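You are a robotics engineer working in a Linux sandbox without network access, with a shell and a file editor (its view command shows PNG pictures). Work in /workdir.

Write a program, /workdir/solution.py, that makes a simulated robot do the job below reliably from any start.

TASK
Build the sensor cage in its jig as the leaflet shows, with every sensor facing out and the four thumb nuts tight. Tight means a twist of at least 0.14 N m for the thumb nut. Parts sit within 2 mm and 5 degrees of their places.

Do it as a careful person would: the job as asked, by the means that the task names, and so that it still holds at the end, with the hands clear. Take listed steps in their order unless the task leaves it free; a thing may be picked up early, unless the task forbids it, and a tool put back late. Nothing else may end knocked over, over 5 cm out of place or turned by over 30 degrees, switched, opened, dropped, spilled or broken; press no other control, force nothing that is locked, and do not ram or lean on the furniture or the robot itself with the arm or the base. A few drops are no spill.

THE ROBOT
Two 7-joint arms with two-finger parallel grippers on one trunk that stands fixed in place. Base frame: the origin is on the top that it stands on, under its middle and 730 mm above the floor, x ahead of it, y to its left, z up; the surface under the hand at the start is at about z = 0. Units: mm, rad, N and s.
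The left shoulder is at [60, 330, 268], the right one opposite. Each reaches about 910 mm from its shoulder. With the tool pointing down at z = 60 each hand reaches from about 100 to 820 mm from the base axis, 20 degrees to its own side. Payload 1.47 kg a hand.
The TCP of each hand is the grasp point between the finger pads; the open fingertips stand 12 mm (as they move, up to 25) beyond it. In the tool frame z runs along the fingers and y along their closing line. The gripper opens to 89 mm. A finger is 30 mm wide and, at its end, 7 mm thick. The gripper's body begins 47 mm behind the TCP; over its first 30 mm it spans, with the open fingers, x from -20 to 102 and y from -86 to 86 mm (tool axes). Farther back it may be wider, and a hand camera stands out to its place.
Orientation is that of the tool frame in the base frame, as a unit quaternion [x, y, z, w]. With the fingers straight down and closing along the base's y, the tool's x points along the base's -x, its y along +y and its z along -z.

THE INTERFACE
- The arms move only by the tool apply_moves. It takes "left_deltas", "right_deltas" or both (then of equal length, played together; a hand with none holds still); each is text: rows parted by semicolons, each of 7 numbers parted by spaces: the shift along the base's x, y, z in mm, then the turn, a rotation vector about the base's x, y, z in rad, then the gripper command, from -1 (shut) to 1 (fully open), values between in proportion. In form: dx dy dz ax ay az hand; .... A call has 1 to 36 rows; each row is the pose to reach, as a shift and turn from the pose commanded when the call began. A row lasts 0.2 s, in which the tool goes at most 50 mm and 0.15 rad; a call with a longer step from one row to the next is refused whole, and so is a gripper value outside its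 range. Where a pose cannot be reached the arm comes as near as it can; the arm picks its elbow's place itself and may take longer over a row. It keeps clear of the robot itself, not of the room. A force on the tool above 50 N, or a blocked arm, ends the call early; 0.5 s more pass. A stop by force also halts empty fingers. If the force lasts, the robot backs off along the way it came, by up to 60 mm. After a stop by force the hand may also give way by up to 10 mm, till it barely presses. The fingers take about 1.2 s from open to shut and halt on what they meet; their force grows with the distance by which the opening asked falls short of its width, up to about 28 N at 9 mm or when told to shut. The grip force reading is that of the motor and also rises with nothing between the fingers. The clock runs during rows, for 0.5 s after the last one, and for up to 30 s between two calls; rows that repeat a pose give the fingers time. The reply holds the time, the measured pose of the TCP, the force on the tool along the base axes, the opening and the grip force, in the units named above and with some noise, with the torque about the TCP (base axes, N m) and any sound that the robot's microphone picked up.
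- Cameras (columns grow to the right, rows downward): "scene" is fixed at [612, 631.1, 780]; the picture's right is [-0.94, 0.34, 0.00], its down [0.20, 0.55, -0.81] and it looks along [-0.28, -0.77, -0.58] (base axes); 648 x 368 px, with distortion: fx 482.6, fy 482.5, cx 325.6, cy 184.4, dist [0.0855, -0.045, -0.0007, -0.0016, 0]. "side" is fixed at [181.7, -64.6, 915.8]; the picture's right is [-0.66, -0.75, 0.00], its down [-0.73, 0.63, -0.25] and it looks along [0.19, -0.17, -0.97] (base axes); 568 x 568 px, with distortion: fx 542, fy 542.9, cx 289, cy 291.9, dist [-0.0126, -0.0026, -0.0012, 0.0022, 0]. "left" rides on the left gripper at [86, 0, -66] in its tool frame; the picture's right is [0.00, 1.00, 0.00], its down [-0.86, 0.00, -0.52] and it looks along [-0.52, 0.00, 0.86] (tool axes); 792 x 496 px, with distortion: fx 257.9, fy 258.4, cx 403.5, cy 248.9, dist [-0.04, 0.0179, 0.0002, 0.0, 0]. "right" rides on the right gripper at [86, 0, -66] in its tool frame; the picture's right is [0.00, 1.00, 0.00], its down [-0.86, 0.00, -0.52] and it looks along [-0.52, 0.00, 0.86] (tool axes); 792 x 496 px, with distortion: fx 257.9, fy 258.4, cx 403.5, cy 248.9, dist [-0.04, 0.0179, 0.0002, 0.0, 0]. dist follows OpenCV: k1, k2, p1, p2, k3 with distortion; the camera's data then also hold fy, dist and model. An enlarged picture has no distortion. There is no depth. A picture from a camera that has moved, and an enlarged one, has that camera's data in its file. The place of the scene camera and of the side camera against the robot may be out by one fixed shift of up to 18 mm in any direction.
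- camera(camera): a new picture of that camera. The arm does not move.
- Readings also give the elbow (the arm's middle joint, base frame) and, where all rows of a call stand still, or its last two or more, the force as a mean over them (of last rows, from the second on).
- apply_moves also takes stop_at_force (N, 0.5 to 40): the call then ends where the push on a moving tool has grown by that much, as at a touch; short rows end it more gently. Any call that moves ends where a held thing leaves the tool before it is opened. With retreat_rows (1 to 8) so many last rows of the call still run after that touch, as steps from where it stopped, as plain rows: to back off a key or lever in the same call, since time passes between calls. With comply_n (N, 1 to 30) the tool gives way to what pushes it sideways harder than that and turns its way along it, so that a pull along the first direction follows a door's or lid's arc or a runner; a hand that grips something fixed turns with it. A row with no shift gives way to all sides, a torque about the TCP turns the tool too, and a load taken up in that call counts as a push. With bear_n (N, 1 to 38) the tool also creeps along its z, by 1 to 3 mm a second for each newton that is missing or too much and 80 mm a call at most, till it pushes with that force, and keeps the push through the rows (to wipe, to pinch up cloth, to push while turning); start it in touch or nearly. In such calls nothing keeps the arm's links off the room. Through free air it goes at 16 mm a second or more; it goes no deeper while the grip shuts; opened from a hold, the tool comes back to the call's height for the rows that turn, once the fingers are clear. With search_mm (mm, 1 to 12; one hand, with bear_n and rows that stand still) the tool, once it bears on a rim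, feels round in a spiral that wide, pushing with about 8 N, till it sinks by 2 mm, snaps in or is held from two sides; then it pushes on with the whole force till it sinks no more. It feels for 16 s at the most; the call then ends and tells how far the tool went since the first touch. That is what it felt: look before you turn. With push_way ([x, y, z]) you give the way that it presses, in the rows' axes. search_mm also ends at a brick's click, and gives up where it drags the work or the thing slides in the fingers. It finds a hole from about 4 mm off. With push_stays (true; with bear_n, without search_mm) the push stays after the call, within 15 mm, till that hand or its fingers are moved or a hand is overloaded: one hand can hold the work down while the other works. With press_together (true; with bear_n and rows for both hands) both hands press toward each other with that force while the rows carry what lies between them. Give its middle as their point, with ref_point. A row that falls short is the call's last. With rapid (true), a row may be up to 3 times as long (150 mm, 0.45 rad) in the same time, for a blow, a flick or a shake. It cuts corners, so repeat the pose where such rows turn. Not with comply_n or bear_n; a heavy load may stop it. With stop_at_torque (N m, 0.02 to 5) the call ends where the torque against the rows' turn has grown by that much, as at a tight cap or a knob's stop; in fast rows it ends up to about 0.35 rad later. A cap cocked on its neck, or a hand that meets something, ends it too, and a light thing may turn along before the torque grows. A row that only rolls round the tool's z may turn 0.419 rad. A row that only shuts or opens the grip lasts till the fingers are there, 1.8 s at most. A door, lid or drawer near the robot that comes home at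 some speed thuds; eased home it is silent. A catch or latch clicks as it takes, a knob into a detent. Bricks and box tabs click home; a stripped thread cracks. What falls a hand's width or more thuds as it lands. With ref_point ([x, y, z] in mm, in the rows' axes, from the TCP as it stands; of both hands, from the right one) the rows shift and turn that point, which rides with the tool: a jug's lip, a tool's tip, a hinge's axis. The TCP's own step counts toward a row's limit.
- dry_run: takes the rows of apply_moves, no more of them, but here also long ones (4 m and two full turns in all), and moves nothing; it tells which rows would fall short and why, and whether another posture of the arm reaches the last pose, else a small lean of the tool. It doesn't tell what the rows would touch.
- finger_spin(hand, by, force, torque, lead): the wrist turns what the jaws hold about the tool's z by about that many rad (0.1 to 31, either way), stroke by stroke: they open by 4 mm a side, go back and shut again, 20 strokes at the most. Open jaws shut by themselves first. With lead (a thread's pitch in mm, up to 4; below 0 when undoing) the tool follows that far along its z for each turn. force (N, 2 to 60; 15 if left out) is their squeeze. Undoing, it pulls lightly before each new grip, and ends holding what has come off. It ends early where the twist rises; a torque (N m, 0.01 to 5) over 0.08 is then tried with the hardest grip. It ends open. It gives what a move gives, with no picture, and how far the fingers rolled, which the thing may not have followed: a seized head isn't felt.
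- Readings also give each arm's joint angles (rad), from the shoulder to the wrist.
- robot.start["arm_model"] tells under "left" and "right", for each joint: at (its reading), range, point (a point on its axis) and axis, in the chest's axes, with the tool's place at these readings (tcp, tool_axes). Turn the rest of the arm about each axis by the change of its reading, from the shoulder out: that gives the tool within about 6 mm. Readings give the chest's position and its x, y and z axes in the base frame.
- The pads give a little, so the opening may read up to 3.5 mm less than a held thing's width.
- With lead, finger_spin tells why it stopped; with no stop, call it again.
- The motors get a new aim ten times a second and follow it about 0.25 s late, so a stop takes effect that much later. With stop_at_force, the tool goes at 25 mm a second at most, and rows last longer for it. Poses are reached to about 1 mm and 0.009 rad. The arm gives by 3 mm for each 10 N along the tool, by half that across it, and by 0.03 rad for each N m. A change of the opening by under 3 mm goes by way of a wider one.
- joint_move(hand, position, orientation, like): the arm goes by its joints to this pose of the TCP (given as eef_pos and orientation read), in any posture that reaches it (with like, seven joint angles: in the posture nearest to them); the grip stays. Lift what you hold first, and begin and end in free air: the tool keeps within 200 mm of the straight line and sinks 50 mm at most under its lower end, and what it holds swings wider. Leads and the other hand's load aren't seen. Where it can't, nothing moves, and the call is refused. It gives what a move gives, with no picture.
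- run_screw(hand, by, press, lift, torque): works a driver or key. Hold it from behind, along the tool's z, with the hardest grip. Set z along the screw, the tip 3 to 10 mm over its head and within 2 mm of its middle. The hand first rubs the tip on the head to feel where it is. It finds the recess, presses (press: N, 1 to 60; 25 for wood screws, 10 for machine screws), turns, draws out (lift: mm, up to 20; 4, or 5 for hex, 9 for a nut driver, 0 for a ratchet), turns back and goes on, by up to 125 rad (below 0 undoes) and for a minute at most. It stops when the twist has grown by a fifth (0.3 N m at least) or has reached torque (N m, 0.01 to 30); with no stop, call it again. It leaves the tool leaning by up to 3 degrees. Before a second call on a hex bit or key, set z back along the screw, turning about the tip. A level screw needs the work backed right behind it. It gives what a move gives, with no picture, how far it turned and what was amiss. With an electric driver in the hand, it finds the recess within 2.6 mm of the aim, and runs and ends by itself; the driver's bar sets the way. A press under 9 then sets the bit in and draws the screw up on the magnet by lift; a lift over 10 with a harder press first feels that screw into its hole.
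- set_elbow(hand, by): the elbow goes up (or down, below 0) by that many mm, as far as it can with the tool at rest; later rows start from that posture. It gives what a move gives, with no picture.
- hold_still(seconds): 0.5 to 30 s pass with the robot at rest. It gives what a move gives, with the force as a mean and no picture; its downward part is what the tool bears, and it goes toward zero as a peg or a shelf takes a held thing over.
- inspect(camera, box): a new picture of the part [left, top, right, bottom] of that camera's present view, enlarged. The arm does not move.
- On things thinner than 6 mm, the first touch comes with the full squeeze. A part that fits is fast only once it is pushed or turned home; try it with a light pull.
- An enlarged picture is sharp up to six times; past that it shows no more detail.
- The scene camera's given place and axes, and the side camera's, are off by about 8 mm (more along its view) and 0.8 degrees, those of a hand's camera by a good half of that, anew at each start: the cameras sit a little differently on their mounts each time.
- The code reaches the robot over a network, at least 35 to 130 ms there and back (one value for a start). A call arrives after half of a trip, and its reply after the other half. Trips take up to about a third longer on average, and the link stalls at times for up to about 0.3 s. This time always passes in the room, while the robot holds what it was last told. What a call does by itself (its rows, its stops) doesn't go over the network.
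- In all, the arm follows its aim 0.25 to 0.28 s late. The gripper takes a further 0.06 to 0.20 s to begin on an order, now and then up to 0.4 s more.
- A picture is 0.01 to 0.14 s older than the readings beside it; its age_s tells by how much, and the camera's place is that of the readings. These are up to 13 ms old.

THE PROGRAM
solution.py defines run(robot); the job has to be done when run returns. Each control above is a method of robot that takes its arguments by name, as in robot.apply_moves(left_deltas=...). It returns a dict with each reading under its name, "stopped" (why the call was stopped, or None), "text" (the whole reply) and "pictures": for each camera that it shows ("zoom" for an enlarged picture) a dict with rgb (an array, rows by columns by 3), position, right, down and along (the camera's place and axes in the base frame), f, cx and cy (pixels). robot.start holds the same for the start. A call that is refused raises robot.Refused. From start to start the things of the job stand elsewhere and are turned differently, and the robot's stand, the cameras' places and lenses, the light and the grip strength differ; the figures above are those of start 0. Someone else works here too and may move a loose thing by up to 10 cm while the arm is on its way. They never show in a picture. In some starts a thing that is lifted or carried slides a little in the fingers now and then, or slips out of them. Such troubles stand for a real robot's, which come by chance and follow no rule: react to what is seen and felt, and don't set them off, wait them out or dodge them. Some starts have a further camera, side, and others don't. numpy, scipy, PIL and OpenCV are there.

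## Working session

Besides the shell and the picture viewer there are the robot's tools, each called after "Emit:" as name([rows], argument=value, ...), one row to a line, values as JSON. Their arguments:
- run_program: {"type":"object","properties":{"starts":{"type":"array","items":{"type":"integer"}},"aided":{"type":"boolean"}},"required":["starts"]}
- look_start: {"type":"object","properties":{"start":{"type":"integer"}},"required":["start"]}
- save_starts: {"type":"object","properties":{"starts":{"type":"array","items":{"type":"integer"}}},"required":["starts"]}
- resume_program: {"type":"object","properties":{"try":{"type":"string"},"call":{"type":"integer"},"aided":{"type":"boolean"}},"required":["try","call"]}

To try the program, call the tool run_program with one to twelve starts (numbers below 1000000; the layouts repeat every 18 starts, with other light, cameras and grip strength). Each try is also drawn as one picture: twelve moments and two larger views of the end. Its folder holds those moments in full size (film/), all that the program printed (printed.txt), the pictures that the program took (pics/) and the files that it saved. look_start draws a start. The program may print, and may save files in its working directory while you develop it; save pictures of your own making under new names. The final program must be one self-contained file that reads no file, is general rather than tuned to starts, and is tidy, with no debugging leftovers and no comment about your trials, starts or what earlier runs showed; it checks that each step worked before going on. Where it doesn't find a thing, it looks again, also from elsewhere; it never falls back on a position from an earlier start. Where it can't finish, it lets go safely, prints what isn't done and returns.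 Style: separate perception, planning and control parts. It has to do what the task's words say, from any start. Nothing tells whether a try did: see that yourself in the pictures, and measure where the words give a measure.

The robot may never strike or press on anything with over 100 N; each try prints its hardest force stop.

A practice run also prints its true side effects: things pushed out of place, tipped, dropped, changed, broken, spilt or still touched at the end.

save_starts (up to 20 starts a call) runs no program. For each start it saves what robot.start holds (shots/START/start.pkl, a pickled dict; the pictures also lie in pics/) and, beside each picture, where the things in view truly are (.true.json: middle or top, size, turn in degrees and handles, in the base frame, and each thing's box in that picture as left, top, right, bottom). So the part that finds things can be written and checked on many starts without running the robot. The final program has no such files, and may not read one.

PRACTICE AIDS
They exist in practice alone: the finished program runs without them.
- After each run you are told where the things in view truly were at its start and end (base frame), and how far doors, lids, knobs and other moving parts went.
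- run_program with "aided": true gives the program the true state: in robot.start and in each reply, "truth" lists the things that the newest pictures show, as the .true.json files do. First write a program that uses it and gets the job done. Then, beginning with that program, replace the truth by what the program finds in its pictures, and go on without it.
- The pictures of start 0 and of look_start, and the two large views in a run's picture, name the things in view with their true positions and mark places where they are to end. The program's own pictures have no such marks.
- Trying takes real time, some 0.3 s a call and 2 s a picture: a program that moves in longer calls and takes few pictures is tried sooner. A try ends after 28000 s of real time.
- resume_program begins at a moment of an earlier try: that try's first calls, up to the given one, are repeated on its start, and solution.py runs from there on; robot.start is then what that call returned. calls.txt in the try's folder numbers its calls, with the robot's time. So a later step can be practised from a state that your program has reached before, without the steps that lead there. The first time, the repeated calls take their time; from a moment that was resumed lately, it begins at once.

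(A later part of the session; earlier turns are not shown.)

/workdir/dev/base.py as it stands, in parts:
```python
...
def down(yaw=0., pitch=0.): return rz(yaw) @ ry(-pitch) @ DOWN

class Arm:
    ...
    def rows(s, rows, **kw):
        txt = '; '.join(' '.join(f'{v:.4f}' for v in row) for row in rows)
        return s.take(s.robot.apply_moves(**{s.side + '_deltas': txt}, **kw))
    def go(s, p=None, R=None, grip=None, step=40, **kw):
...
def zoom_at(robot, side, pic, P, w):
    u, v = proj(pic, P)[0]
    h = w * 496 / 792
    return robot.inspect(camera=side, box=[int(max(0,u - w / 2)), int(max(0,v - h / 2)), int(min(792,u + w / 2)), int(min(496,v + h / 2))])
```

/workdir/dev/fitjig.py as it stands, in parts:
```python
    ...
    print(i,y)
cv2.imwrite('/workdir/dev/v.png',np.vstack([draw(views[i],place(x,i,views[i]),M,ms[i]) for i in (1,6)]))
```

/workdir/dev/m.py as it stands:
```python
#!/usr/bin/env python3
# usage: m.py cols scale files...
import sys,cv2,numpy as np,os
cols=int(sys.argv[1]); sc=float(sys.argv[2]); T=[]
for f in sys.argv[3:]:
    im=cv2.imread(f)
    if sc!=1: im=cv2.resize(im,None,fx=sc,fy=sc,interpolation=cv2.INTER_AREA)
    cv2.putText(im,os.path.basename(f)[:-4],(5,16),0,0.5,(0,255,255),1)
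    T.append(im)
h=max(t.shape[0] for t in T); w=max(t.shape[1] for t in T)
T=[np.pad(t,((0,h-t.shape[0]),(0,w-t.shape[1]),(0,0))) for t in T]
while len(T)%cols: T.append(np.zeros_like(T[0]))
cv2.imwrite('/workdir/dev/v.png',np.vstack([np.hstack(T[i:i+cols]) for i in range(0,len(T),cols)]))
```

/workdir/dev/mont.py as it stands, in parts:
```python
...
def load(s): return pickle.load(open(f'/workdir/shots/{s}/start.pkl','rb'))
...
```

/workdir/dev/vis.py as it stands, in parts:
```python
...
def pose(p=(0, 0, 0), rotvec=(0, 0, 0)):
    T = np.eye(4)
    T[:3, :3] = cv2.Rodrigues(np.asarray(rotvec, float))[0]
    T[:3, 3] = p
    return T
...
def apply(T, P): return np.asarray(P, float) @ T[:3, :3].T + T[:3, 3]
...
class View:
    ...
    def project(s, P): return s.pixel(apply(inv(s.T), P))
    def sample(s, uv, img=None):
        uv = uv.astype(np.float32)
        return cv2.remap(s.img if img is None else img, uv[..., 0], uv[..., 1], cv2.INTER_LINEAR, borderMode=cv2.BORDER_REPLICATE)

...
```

```bash
cd /workdir; cat >> dev/vis.py <<'EOF'

import json
def loadpic(path):
    d = json.load(open(path[:-4] + '.json'))
    d = {k: (np.array(v) if isinstance(v, list) else v) for k, v in d.items()}
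    d['rgb'] = cv2.imread(path)[:, :, ::-1].copy()
    return d
def rectify(view, T, w, h, ppm, grid=5, gain=1):
    u, v = np.meshgrid((np.arange(int(w * ppm)) + .5) / ppm - w / 2, h / 2 - (np.arange(int(h * ppm)) + .5) / ppm)
    uv = view.project(apply(T, np.dstack([u, v, 0 * u])))
    im = np.clip(view.sample(uv, view.rgb).astype(float) * gain, 0, 255).astype(np.uint8)[:, :, ::-1].copy()
    if grid:
        for a in np.arange(-100, 101, grid):
            x = int(round((a + w / 2) * ppm)); y = int(round((h / 2 - a) * ppm))
            o = im.copy(); cv2.line(o, (x, 0), (x, im.shape[0]), (0, 0, 255)); cv2.line(o, (0, y), (im.shape[1], y), (0, 0, 255)); im = cv2.addWeighted(im, .7, o, .3, 0)
            cv2.putText(im, str(a), (x + 1, 10), 0, .35, (0, 255, 255)); cv2.putText(im, str(a), (0, y - 1), 0, .35, (0, 255, 255))
    return im
def sheet(ims, cols, name='/workdir/dev/v.png'):
    h = max(t.shape[0] for t in ims); w = max(t.shape[1] for t in ims)
    T = [np.pad(t, ((0, h - t.shape[0]), (0, w - t.shape[1]), (0, 0))) for t in ims]
    while len(T) % cols: T.append(np.zeros_like(T[0]))
    cv2.imwrite(name, np.vstack([np.hstack(T[i:i + cols]) for i in range(0, len(T), cols)]))
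EOF
cat > dev/t1.py <<'EOF'
import sys; sys.path.insert(0,'/workdir/dev')
from vis import *
x=np.load('/workdir/dev/x_jig.npy'); mount=pose((0.05,-0.5,0.3),x[9:12])
V=lambda n:View(loadpic(f'/workdir/runs/003_start4/pics/{n}.png'),mount)
r=np.radians
ims=[rectify(V('018_zoom'),pose((311,-14,84),(0,0,r(5))),24,24,26,1*2,2.5),
 rectify(V('028_zoom'),pose((411.5,-291.5,41),(0,0,r(-110)))@pose(rotvec=(r(90-2),0,0)),90,80,9,5,1.5),
 rectify(V('042_zoom'),pose((246,-350,2),(0,0,r(-6))),112,112,7),
 rectify(V('045_zoom'),pose((304,-252,12),(0,0,0)),24,24,26,2)]
sheet(ims,2)
EOF
python3 dev/t1.py
```

```text
(no output)
```

View /workdir/dev/v.png

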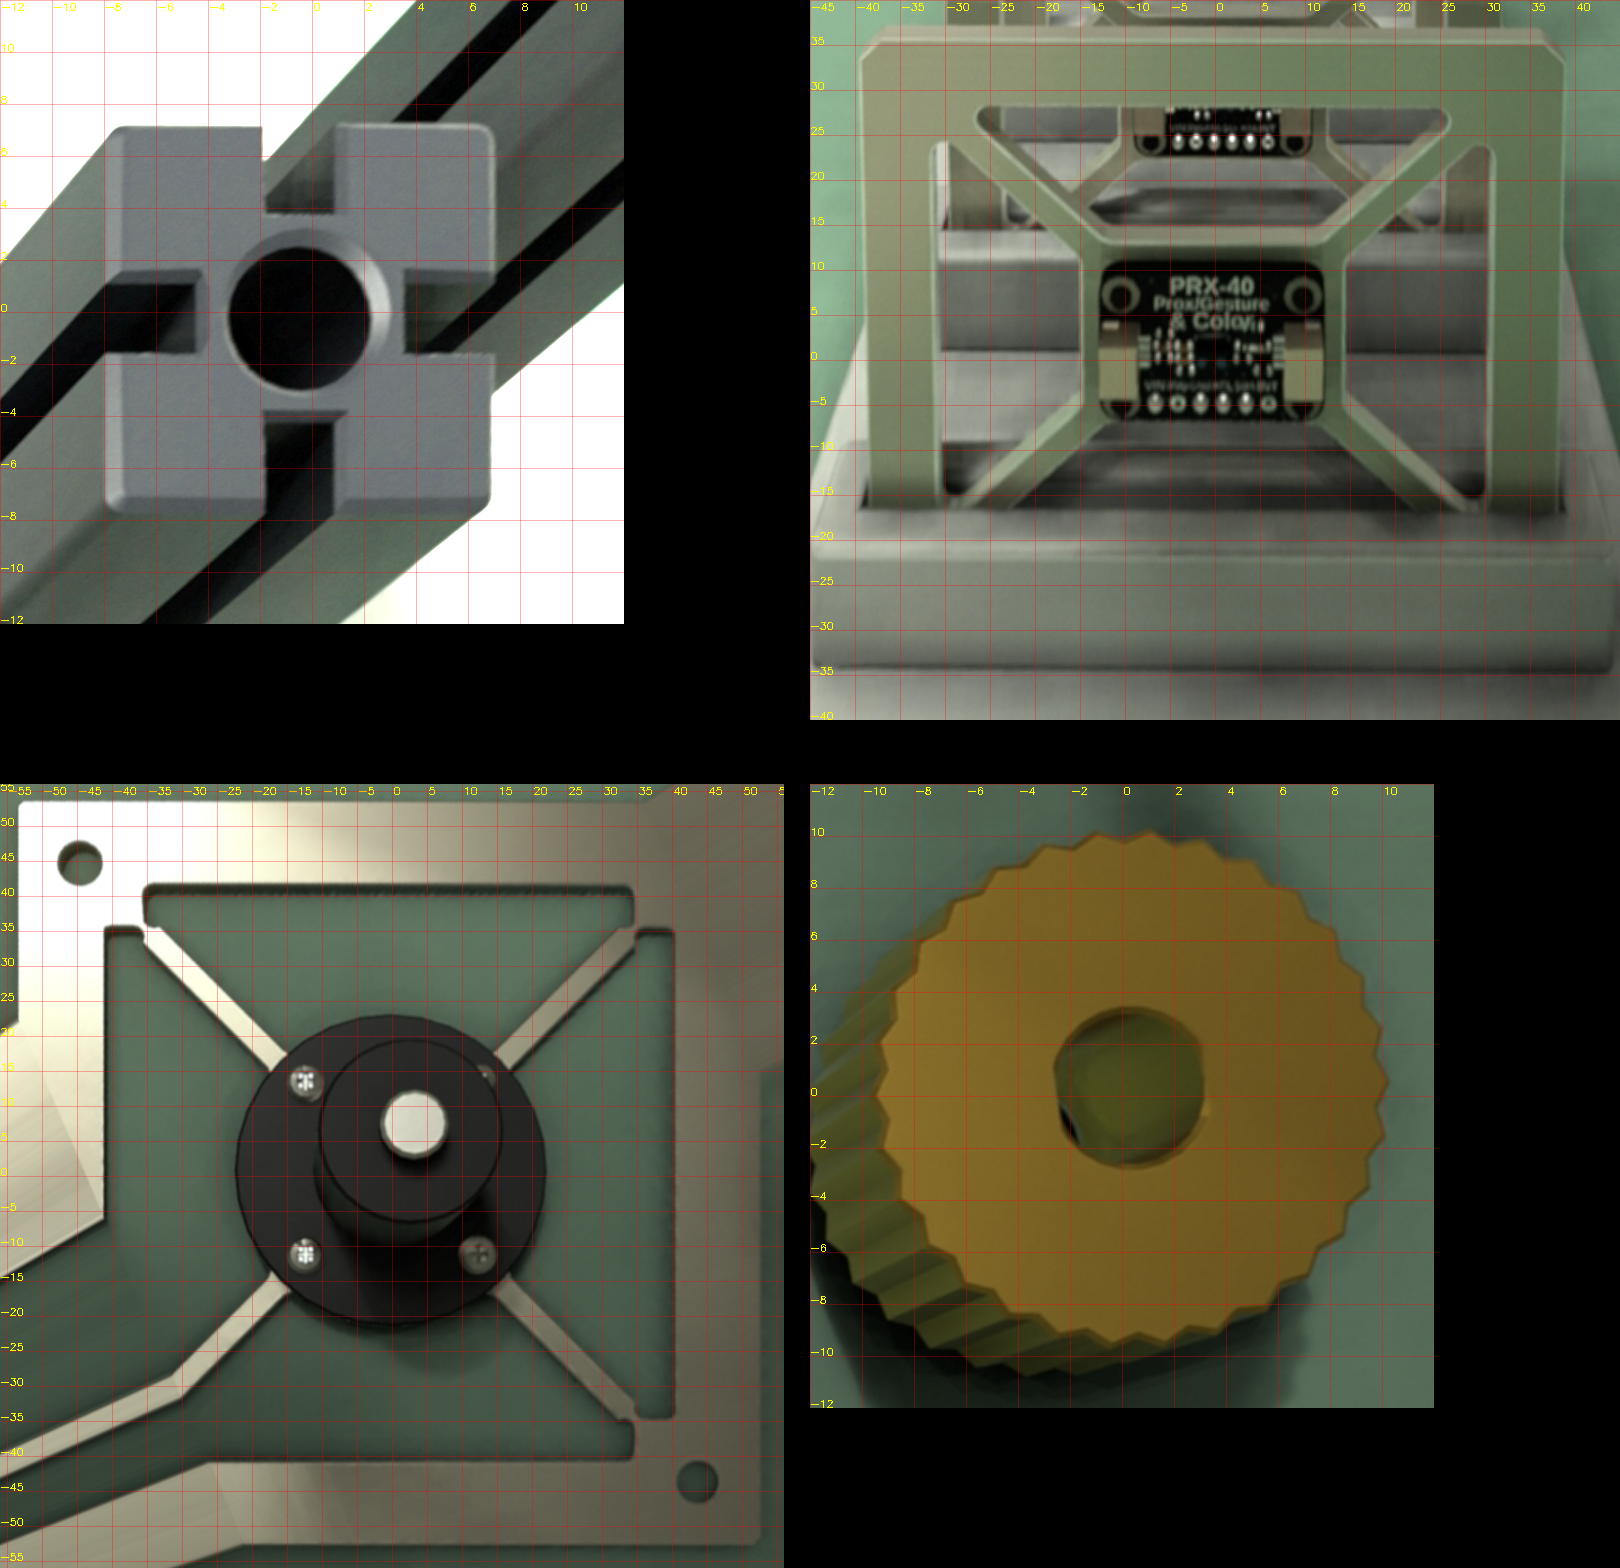

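```bash
cd /workdir; cat dev/base.py > solution.py; cat >> solution.py <<'EOF'

def run(robot):
    np.set_printoptions(precision=2, suppress=True, linewidth=200)
    L, R = Arm(robot, 'left'), Arm(robot, 'right')
    r = L.go([350, 300, 330])
    R.go([330, -170, 230], down(1.57))
    R.go([330, -170, 230], down(3.14 + 1.57))
    L.go([330, 110, 240], down(-1.57, 0.9))
    print(L.p, L.R)
    for g in (1, -0.4, -0.66, -1):
        R.grip = g
        r = R.rows([[0, 0, 0, 0, 0, 0, g]] * 3)
        print(g, r['right_width'], r['right_grasp_force'], r['time'])
        pic = robot.camera(camera='left')['pictures']['left']
        zoom_at(robot, 'left', pic, R.p + [0, 0, 20], 250)
        robot.camera(camera='right')
    R.go([330, -170, 230], down(3.14), grip=-0.66)
    pic = robot.camera(camera='left')['pictures']['left']
    zoom_at(robot, 'left', pic, R.p + [30, 0, 50], 300)
    L.go([350, 300, 330], down(0))
    for p, y in (([330, -250, 330], 3.14), ([330, -250, 330], 4.71), ([300, -100, 330], 3.14)):
        R.go(p, down(y), grip=1)
        robot.camera(camera='right')
EOF
```

```text
(no output)
```

Emit:
run_program(starts=[4])

```text
start 4: the program ran to its end; ended at 31 s after 30 calls; force stops 0; side effects: none; picture: runs/006_start4/film.png
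truly, at the start (base frame, mm): corner post middle [307.0, 34.0, 46.0], turned -85.0 degrees; sensor panel middle [413.0, -292.0, 41.0], turned -110.0 degrees; corner post middle [311.0, -14.0, 46.0], turned -85.0 degrees; sensor panel middle [447.0, -304.0, 41.0], turned -110.0 degrees; corner post middle [359.0, 38.0, 46.0], turned -85.0 degrees; sensor panel middle [481.0, -317.0, 41.0], turned -110.0 degrees; corner post middle [363.0, -10.0, 46.0], turned -85.0 degrees; sensor panel middle [515.0, -329.0, 41.0], turned -110.0 degrees; slip ring panel middle [246.0, -350.0, 17.0], turned -96.0 degrees; thumb nut middle [231.0, -138.0, 6.0], turned -45.0 degrees; thumb nut middle [304.0, -252.0, 6.0], turned -82.0 degrees; thumb nut middle [206.0, 92.0, 6.0], turned -110.0 degrees; thumb nut middle [150.0, -265.0, 6.0], turned -156.0 degrees; panel rack middle [467.0, -312.0, 10.0], turned -110.0 degrees; cage base middle [336.0, -150.0, 52.0], turned -90.0 degrees; tape measure middle [516.0, -435.0, 33.0], turned -170.0 degrees
truly, at the end (base frame, mm): corner post middle [307.0, 34.0, 46.0], turned -85.0 degrees; sensor panel middle [413.0, -292.0, 41.0], turned -110.0 degrees; corner post middle [311.0, -14.0, 46.0], turned -85.0 degrees; sensor panel middle [447.0, -304.0, 41.0], turned -110.0 degrees; corner post middle [359.0, 38.0, 46.0], turned -85.0 degrees; sensor panel middle [481.0, -317.0, 41.0], turned -110.0 degrees; corner post middle [363.0, -10.0, 46.0], turned -85.0 degrees; sensor panel middle [515.0, -329.0, 41.0], turned -110.0 degrees; slip ring panel middle [246.0, -350.0, 17.0], turned -96.0 degrees; thumb nut middle [231.0, -138.0, 6.0], turned -45.0 degrees; thumb nut middle [304.0, -252.0, 6.0], turned -82.0 degrees; thumb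 nut middle [206.0, 92.0, 6.0], turned -110.0 degrees; thumb nut middle [150.0, -265.0, 6.0], turned -156.0 degrees; cage base middle [336.0, -150.0, 52.0], turned -90.0 degrees; peg board middle [287.0, 8.0, 12.0], turned -85.0 degrees; panel rack middle [467.0, -312.0, 10.0], turned -110.0 degrees
[333.6 146.1 258.7] [[-0.29  0.95  0.11]
 [ 0.68  0.29 -0.67]
 [-0.67 -0.12 -0.73]]
1 88.6 0.0 14.5
-0.4 26.4 0.0 17.2
-0.66 15.5 0.0 19.4
-1 0.1 22.1 21.6
```

```bash
cd /workdir/runs/006_start4/pics; ls *.png | tr '\n' ' '; ../../../dev/m.py 3 0.8 $(ls *zoom.png) $(ls *right.png | tail -n +3)
```

```text
000_left.png 000_right.png 000_scene.png 000_side.png 008_left.png 009_zoom.png 010_right.png 012_left.png 013_zoom.png 014_right.png 017_left.png 018_zoom.png 019_right.png 021_left.png 022_zoom.png 023_right.png 025_left.png 026_zoom.png 030_right.png 032_right.png 034_right.png 
```

View /workdir/dev/v.png

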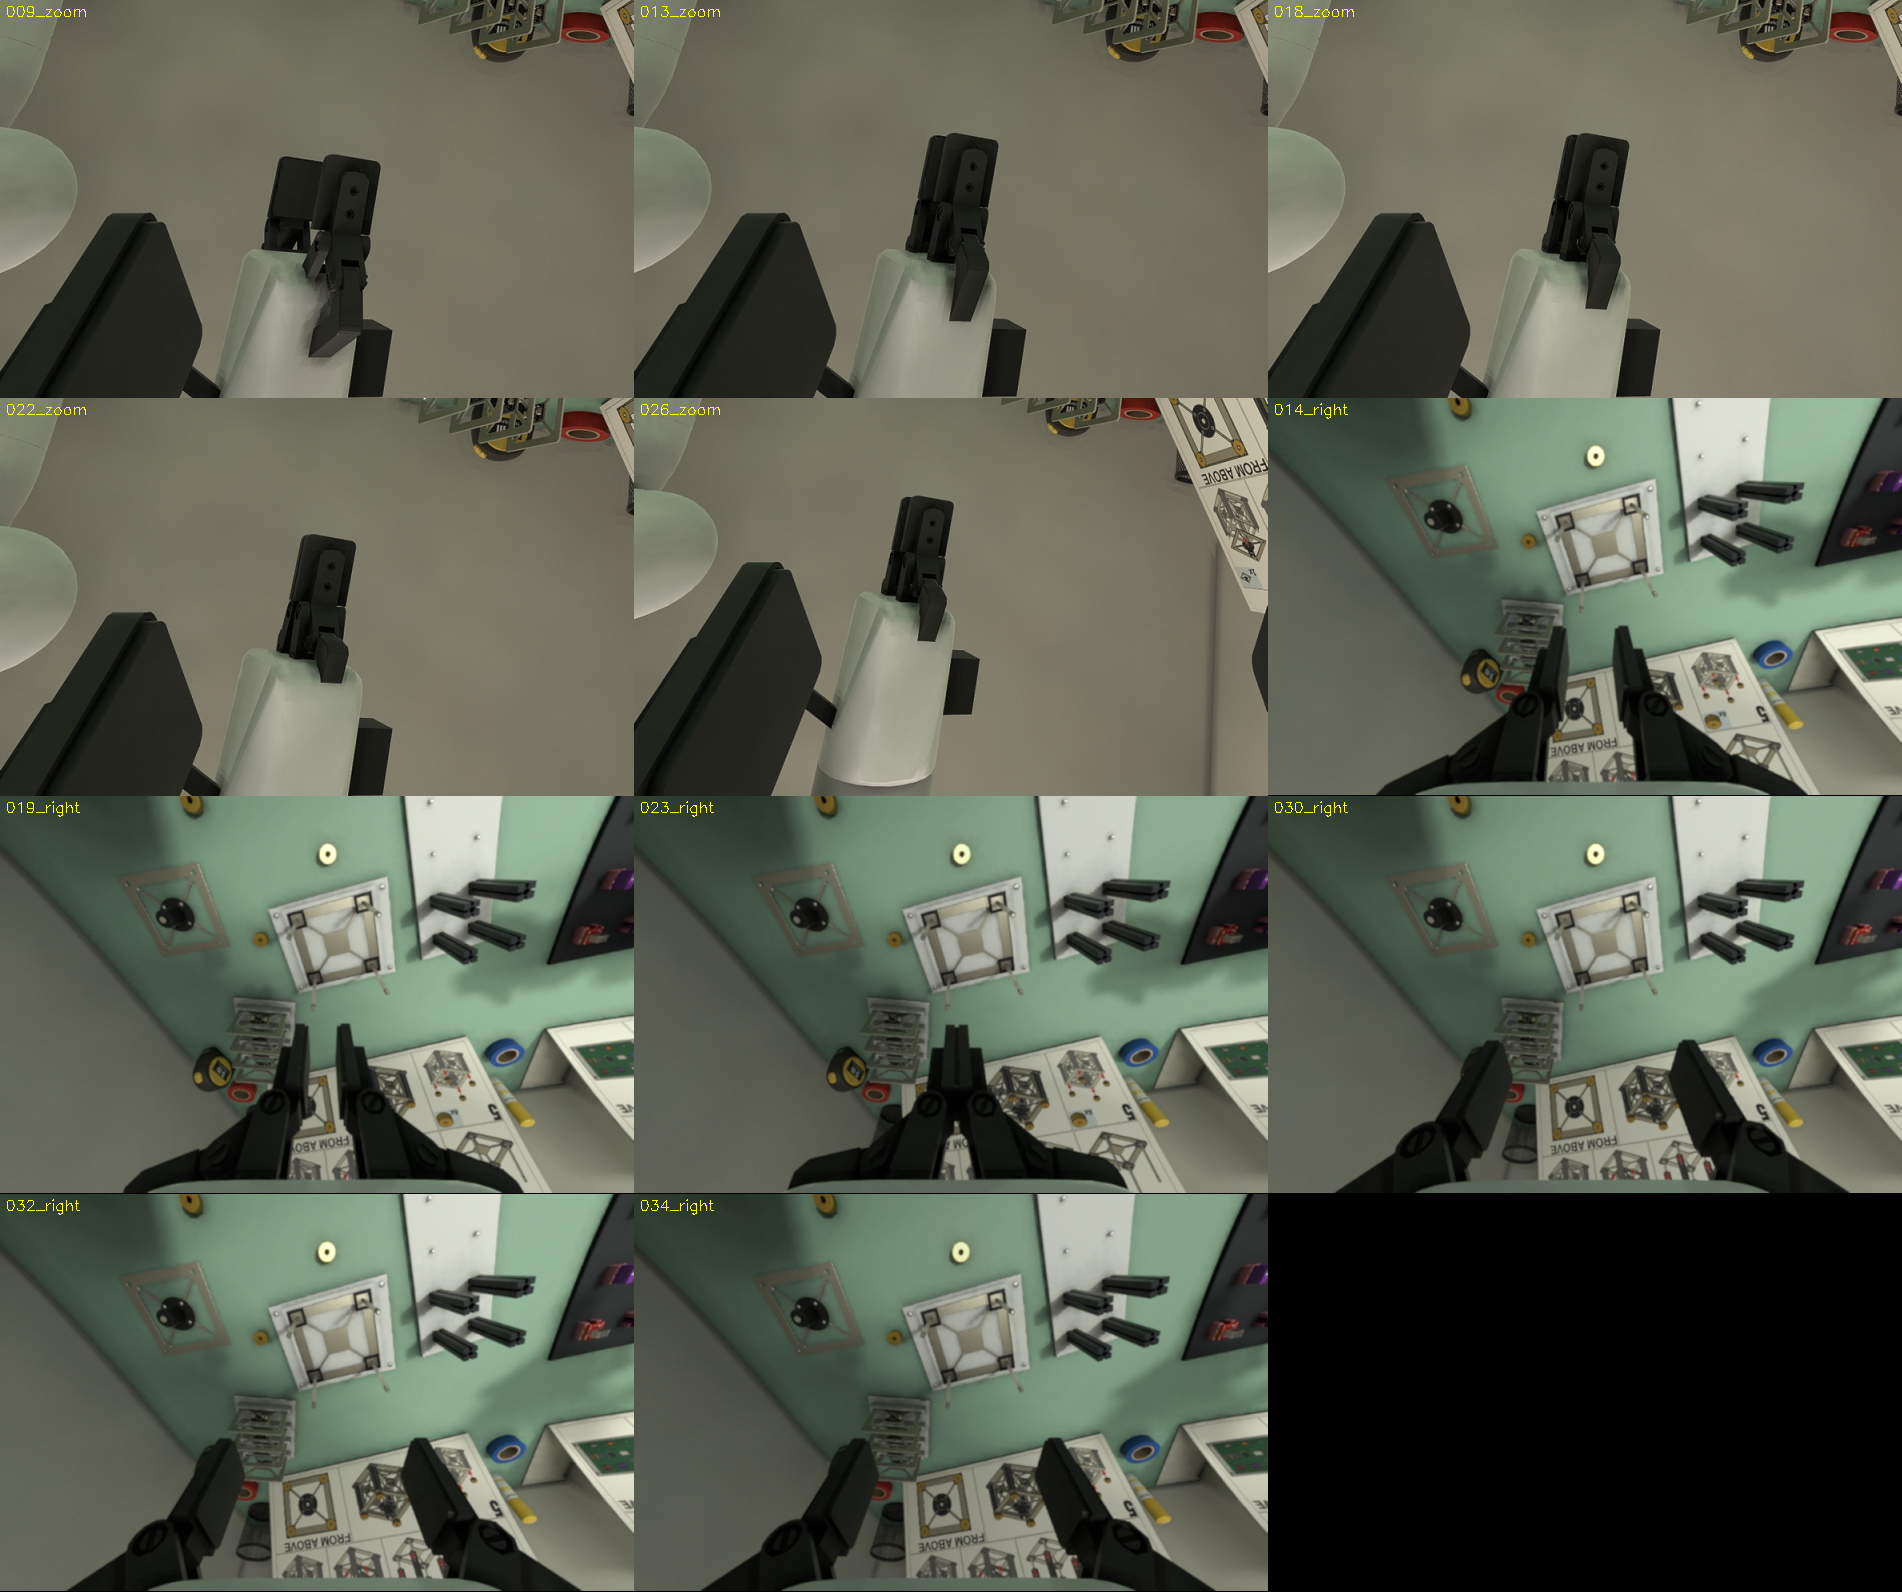

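```bash
cd /workdir; dev/m.py 3 0.9 shots/{0,6,9,13,17,10}/pics/000_scene.png
```

```text
(no output)
```

View /workdir/dev/v.png

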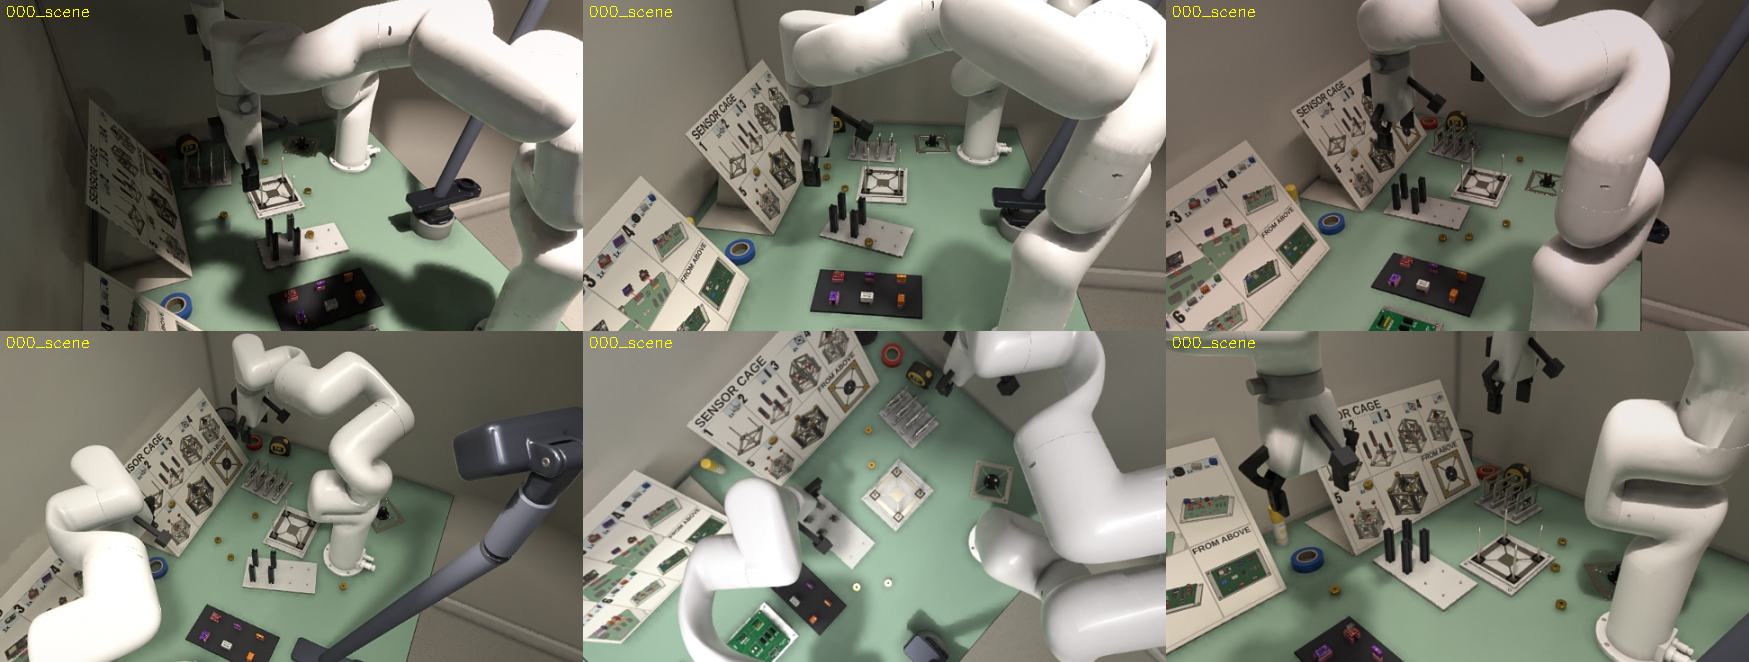

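View /workdir/runs/006_start4/film.png

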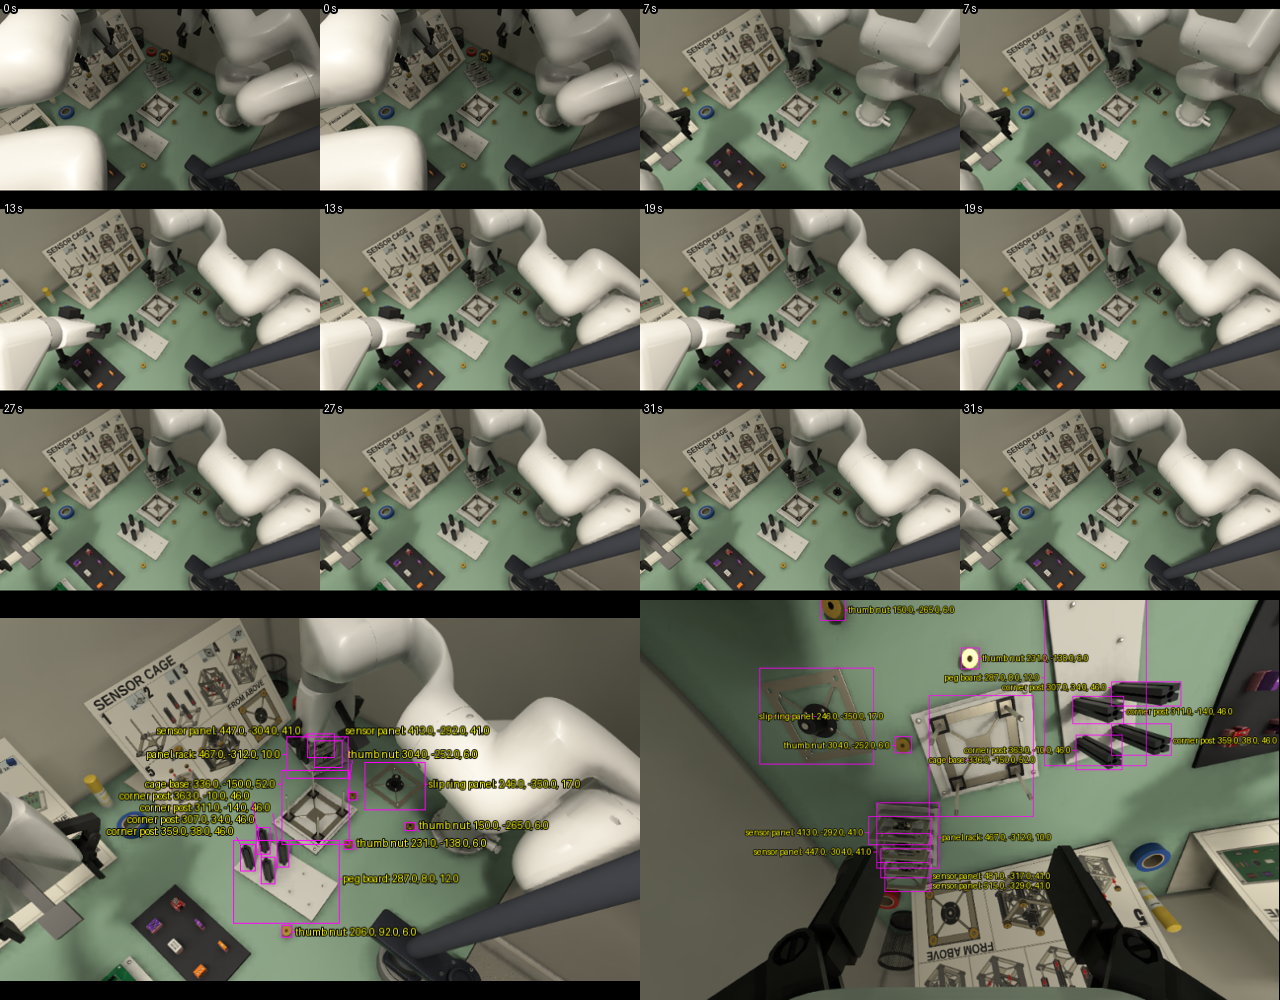

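```bash
cd /workdir; cat > dev/base2.py <<'EOF'
import numpy as np, cv2, pickle, math, time
from scipy.spatial.transform import Rotation as Rot
np.set_printoptions(precision=2, suppress=True, linewidth=200)
DOWN = np.array([[-1., 0, 0], [0, 1, 0], [0, 0, -1]])
def rv(v): return Rot.from_rotvec(v).as_matrix()
def ori(s): return rv([s[4], s[5], 0]) @ rv([0, 0, s[3]]) @ DOWN
class Arm:
    def __init__(s, robot, side):
        s.robot, s.side = robot, side
        s.grip = 1.0; s.s = np.zeros(6)
        s.take(robot.start); s.cmd = s.s.copy()
    def take(s, r):
        s.r = r
        R = Rot.from_quat(r[s.side + '_orientation']).as_matrix() @ DOWN.T
        ax = np.cross([0, 0, 1], R[:, 2]); n = np.linalg.norm(ax)
        lean = ax * (math.atan2(n, R[2, 2]) / n if n > 1e-9 else 1)
        Z = rv(-lean) @ R
        yaw = math.atan2(Z[1, 0], Z[0, 0]); yaw += 2 * np.pi * round((s.s[3] - yaw) / 2 / np.pi)
        s.s = np.r_[r[s.side + '_eef_pos'], yaw, lean[:2]]
        return r
    def text(s, states):
        return '; '.join(' '.join(f'{v:.4f}' for v in [*(t[:3] - s.cmd[:3]), *Rot.from_matrix(ori(t) @ ori(s.cmd).T).as_rotvec(), s.grip]) for t in states)
    def go(s, *t, **kw):
        t = np.r_[t, np.zeros(6 - len(t))]
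        d = t - s.cmd
        n = max(1, math.ceil(np.linalg.norm(d[:3]) / 40), math.ceil(np.linalg.norm(d[3:]) / 0.13))
        st = [s.cmd + d * k / n for k in range(1, n + 1)] + [t]
        while st:
            part, st = st[:22], st[22:]
            r = s.robot.apply_moves(**{s.side + '_deltas': s.text(part)}, **kw)
            s.s = part[-1]; s.take(r); s.cmd = part[-1]
            if r['stopped'] or np.linalg.norm(s.s[:3] - s.cmd[:3]) > 4:
                print('SHORT', s.s, s.cmd, r['stopped'], r['text'][:300].split('time:')[0]); s.cmd = s.s.copy(); break
        return r
    def dry(s, *ts):
        return s.robot.dry_run(**{s.side + '_deltas': s.text([np.r_[t, np.zeros(6 - len(t))] for t in ts])})
EOF
cat dev/base2.py > solution.py; cat >> solution.py <<'EOF'

def run(robot):
    L, R = Arm(robot, 'left'), Arm(robot, 'right')
    L.go(330, 280, 330, 0.5)
    for t in [(330,-260,300,0.4), (400,-260,300,1.57), (400,-260,300,3.14), (330,-260,300,4.71), (330,-330,300,3.6)]:
        t0 = time.time()
        r = R.go(*t)
        t1 = time.time()
        robot.camera(camera='right')
        t2 = time.time()
        print(R.s, r['right_joint angles'], r['right_elbow'], round(t1 - t0, 2), round(t2 - t1, 2))
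    R.go(330,-330,250,3.14)
    for x, y in [(99,-449), (168,-457), (185,-357), (6,-526), (150,-265)]:
        az = math.atan2(y + 330, x - 60)
        for dy in (np.pi / 2, np.pi):
            for tilt in (0, 0.3, 0.5):
                lean = [-tilt * math.sin(az), tilt * math.cos(az)]
                t0 = time.time()
                r = R.dry((60 + 270 * math.cos(az / 2), -330 + 270 * math.sin(az / 2), 200, az / 2 + np.pi), (x, y, 160, az + dy, *lean), (x, y, 35, az + dy, *lean))
                print(x, y, round(dy, 2), tilt, r['text'], round(time.time() - t0, 2))
    print(r)
EOF
```

```text
(no output)
```

Emit:
run_program(starts=[11])

```text
start 11: the program ran to its end; ended at 22 s after 42 calls; force stops 0; side effects: none; picture: runs/007_start11/film.png
truly, at the start (base frame, mm): corner post middle [204.0, -104.0, 46.0], turned -67.0 degrees; sensor panel middle [282.0, -508.0, 41.0], turned -86.0 degrees; corner post middle [223.0, -149.0, 46.0], turned -67.0 degrees; sensor panel middle [318.0, -506.0, 41.0], turned -86.0 degrees; corner post middle [252.0, -84.0, 46.0], turned -67.0 degrees; sensor panel middle [354.0, -504.0, 41.0], turned -86.0 degrees; corner post middle [270.0, -129.0, 46.0], turned -67.0 degrees; sensor panel middle [390.0, -501.0, 41.0], turned -86.0 degrees; slip ring panel middle [99.0, -449.0, 17.0], turned 178.0 degrees; thumb nut middle [349.0, -144.0, 6.0], turned 98.0 degrees; thumb nut middle [388.0, -57.0, 6.0], turned -18.0 degrees; thumb nut middle [398.0, -263.0, 6.0], turned -64.0 degrees; thumb nut middle [364.0, -416.0, 6.0], turned 121.0 degrees; motor driver module middle [357.0, 38.0, 21.0], turned 0.0 degrees; purple blade fuse middle [291.0, 38.0, 19.0], turned -90.0 degrees; gyro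 module middle [357.0, 92.0, 15.0], turned -90.0 degrees
truly, at the end (base frame, mm): corner post middle [204.0, -104.0, 46.0], turned -67.0 degrees; sensor panel middle [282.0, -508.0, 41.0], turned -86.0 degrees; corner post middle [223.0, -149.0, 46.0], turned -67.0 degrees; sensor panel middle [318.0, -506.0, 41.0], turned -86.0 degrees; corner post middle [252.0, -84.0, 46.0], turned -67.0 degrees; sensor panel middle [354.0, -504.0, 41.0], turned -86.0 degrees; corner post middle [270.0, -129.0, 46.0], turned -67.0 degrees; sensor panel middle [390.0, -501.0, 41.0], turned -86.0 degrees; slip ring panel middle [99.0, -449.0, 17.0], turned 178.0 degrees; thumb nut middle [349.0, -144.0, 6.0], turned 98.0 degrees; thumb nut middle [388.0, -57.0, 6.0], turned -18.0 degrees; thumb nut middle [398.0, -263.0, 6.0], turned -64.0 degrees; thumb nut middle [364.0, -416.0, 6.0], turned 121.0 degrees; cage base middle [286.0, -300.0, 52.0], turned -90.0 degrees; panel rack middle [339.0, -505.0, 10.0], turned -86.0 degrees; cage leaflet middle [602.0, -293.0, 133.0], turned -87.0 degrees
t's body; short by 3.0 mm and 0.035 rad; no clear posture reaches the last pose from here; it does with the tool turned by [0.105, 0.506, 0.0] rad about the base axes) 0.61
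185 -357 1.57 0.5 right hand would fall short: row 3 (row 3: the arm would meet the robot's body; short by 95.0 mm and 0.0 rad; no clear posture reaches the last pose from here; it does with the tool turned by [0.105, 0.506, 0.0] rad about the base axes) 0.52
185 -357 3.14 0 right hand would fall short: row 3 (row 3: the arm would meet the robot's body; short by 107.0 mm and 0.0 rad; no clear posture reaches the last pose from here; it does with the tool turned by [-0.14, 0.227, 0.0] rad about the base axes) 0.3
185 -357 3.14 0.3 every row is in reach 0.34
185 -357 3.14 0.5 every row is in reach 0.16
6 -526 1.57 0 right hand would fall short: row 2, 3 (row 2: joint 2, 7 at its end (1 is at the shoulder); short by 21.0 mm and 0.349 rad; another posture of the arm reaches the last pose) 1.09
6 -526 1.57 0.3 right hand would fall short: row 2, 3 (row 2: joint 2, 7 at its end (1 is at the shoulder); short by 16.0 mm and 0.244 rad; another posture of the arm reaches the last pose) 1.11
6 -526 1.57 0.5 right hand would fall short: row 2, 3 (row 2: joint 2, 7 at its end (1 is at the shoulder); short by 12.0 mm and 0.192 rad; another posture of the arm reaches the last pose) 1.1
6 -526 3.14 0 every row is in reach 0.22
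6 -526 3.14 0.3 every row is in reach 0.2
6 -526 3.14 0.5 every row is in reach 0.18
150 -265 1.57 0 right hand would fall short: row 2, 3 (row 2: the arm would meet the robot's body; short by 31.0 mm and 0.227 rad; no clear posture reaches the last pose from here) 0.49
150 -265 1.57 0.3 right hand would fall short: row 2, 3 (row 2: the arm would meet the robot's body; short by 22.0 mm and 0.157 rad; no clear posture reaches the last pose from here) 0.59
150 -265 1.57 0.5 right hand would fall short: row 2, 3 (row 2: the arm would meet the robot's body; short by 18.0 mm and 0.14 rad; no clear posture reaches the last pose from here) 0.59
150 -265 3.14 0 right hand would fall short: row 2, 3 (row 2: the arm would meet the robot's body; short by 18.0 mm and 0.035 rad; no clear posture reaches the last pose from here; it does with the tool turned by [-0.157, 0.209, 0.0] rad about the base axes) 0.35
150 -265 3.14 0.3 every row is in reach 0.41
150 -265 3.14 0.5 every row is in reach 0.17
{'stopped': None, 'text': 'every row is in reach', 'every row is in reach': '', 'pictures': {}}
```

```bash
cd /workdir/runs/007_start11; cut -c1-420 printed.txt; cd pics; ../../../dev/m.py 2 1 $(ls *right.png | tail -n +2)
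```

```text
[ 330.2 -259.9  300.5    0.4   -0.    -0. ] [-0.562, -0.864, 0.548, 2.407, 0.407, 1.52, 2.539] [-88.5, -205.2, 492.4] 1.64 1.8
[ 399.5  -260.    299.5     1.57    0.      0.  ] [-0.347, -0.508, 0.44, 2.262, 0.213, 1.351, 1.569] [-26.6, -273.5, 549.4] 2.84 1.56
[ 399.8  -260.3   300.5     3.14   -0.     -0.  ] [-0.024, -0.461, 0.185, 2.265, 0.084, 1.33, 0.122] [-24.9, -317.0, 552.0] 2.07 1.69
[ 329.8  -260.7   300.5     4.71   -0.     -0.  ] [0.326, -0.702, -0.052, 2.433, -0.037, 1.405, -1.274] [-79.3, -381.0, 524.5] 2.19 1.34
[ 329.2 -330.3  301.1    3.6    0.    -0. ] [-0.023, -0.735, 0.012, 2.45, 0.012, 1.422, -0.473] [-98.0, -324.7, 520.7] 2.24 1.7
99 -449 1.57 0 right hand would fall short: row 2, 3 (row 2: the arm would meet the robot's body; short by 29.0 mm and 0.349 rad; no clear posture reaches the last pose from here; it does with the tool turned by [0.506, 0.157, 0.0] rad about the base axes) 0.66
99 -449 1.57 0.3 right hand would fall short: row 3 (row 3: the arm would meet the robot's body; short by 116.0 mm and 0.0 rad; no clear posture reaches the last pose from here; it does with the tool turned by [0.244, 0.087, 0.0] rad about the base axes) 0.54
99 -449 1.57 0.5 right hand would fall short: row 3 (row 3: the arm would meet the robot's body; short by 23.0 mm and 0.0 rad; another posture of the arm reaches the last pose) 1.05
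99 -449 3.14 0 right hand would fall short: row 2, 3 (row 2: the arm would meet the robot's body; short by 11.0 mm and 0.035 rad; another posture of the arm reaches the last pose) 0.42
99 -449 3.14 0.3 every row is in reach 0.18
99 -449 3.14 0.5 every row is in reach 0.18
168 -457 1.57 0 right hand would fall short: row 3 (row 3: joint 2, 4 at its end (1 is at the shoulder); short by 20.0 mm and 0.0 rad; another posture of the arm reaches the last pose) 0.67
168 -457 1.57 0.3 every row is in reach 0.25
168 -457 1.57 0.5 every row is in reach 0.19
168 -457 3.14 0 right hand would fall short: row 3 (row 3: joint 2, 4 at its end (1 is at the shoulder); short by 23.0 mm and 0.0 rad; another posture of the arm reaches the last pose) 0.42
168 -457 3.14 0.3 every row is in reach 0.18
168 -457 3.14 0.5 every row is in reach 0.2
185 -357 1.57 0 right hand would fall short: row 2, 3 (row 2: the arm would meet the robot's body; short by 16.0 mm and 0.192 rad; no clear posture reaches the last pose from here) 0.41
185 -357 1.57 0.3 right hand would fall short: row 2, 3 (row 2: the arm would meet the robot's body; short by 3.0 mm and 0.035 rad; no clear posture reaches the last pose from here; it does with the tool turned by [0.105, 0.506, 0.0] rad about the base axes) 0.61
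185 -357 1.57 0.5 right hand would fall short: row 3 (row 3: the arm would meet the robot's body; short by 95.0 mm and 0.0 rad; no clear posture reaches the last pose from here; it does with the tool turned by [0.105, 0.506, 0.0] rad about the base axes) 0.52
185 -357 3.14 0 right hand would fall short: row 3 (row 3: the arm would meet the robot's body; short by 107.0 mm and 0.0 rad; no clear posture reaches the last pose from here; it does with the tool turned by [-0.14, 0.227, 0.0] rad about the base axes) 0.3
185 -357 3.14 0.3 every row is in reach 0.34
185 -357 3.14 0.5 every row is in reach 0.16
6 -526 1.57 0 right hand would fall short: row 2, 3 (row 2: joint 2, 7 at its end (1 is at the shoulder); short by 21.0 mm and 0.349 rad; another posture of the arm reaches the last pose) 1.09
6 -526 1.57 0.3 right hand would fall short: row 2, 3 (row 2: joint 2, 7 at its end (1 is at the shoulder); short by 16.0 mm and 0.244 rad; another posture of the arm reaches the last pose) 1.11
6 -526 1.57 0.5 right hand would fall short: row 2, 3 (row 2: joint 2, 7 at its end (1 is at the shoulder); short by 12.0 mm and 0.192 rad; another posture of the arm reaches the last pose) 1.1
6 -526 3.14 0 every row is in reach 0.22
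6 -526 3.14 0.3 every row is in reach 0.2
6 -526 3.14 0.5 every row is in reach 0.18
150 -265 1.57 0 right hand would fall short: row 2, 3 (row 2: the arm would meet the robot's body; short by 31.0 mm and 0.227 rad; no clear posture reaches the last pose from here) 0.49
150 -265 1.57 0.3 right hand would fall short: row 2, 3 (row 2: the arm would meet the robot's body; short by 22.0 mm and 0.157 rad; no clear posture reaches the last pose from here) 0.59
150 -265 1.57 0.5 right hand would fall short: row 2, 3 (row 2: the arm would meet the robot's body; short by 18.0 mm and 0.14 rad; no clear posture reaches the last pose from here) 0.59
150 -265 3.14 0 right hand would fall short: row 2, 3 (row 2: the arm would meet the robot's body; short by 18.0 mm and 0.035 rad; no clear posture reaches the last pose from here; it does with the tool turned by [-0.157, 0.209, 0.0] rad about the base axes) 0.35
150 -265 3.14 0.3 every row is in reach 0.41
150 -265 3.14 0.5 every row is in reach 0.17
{'stopped': None, 'text': 'every row is in reach', 'every row is in reach': '', 'pictures': {}}
```

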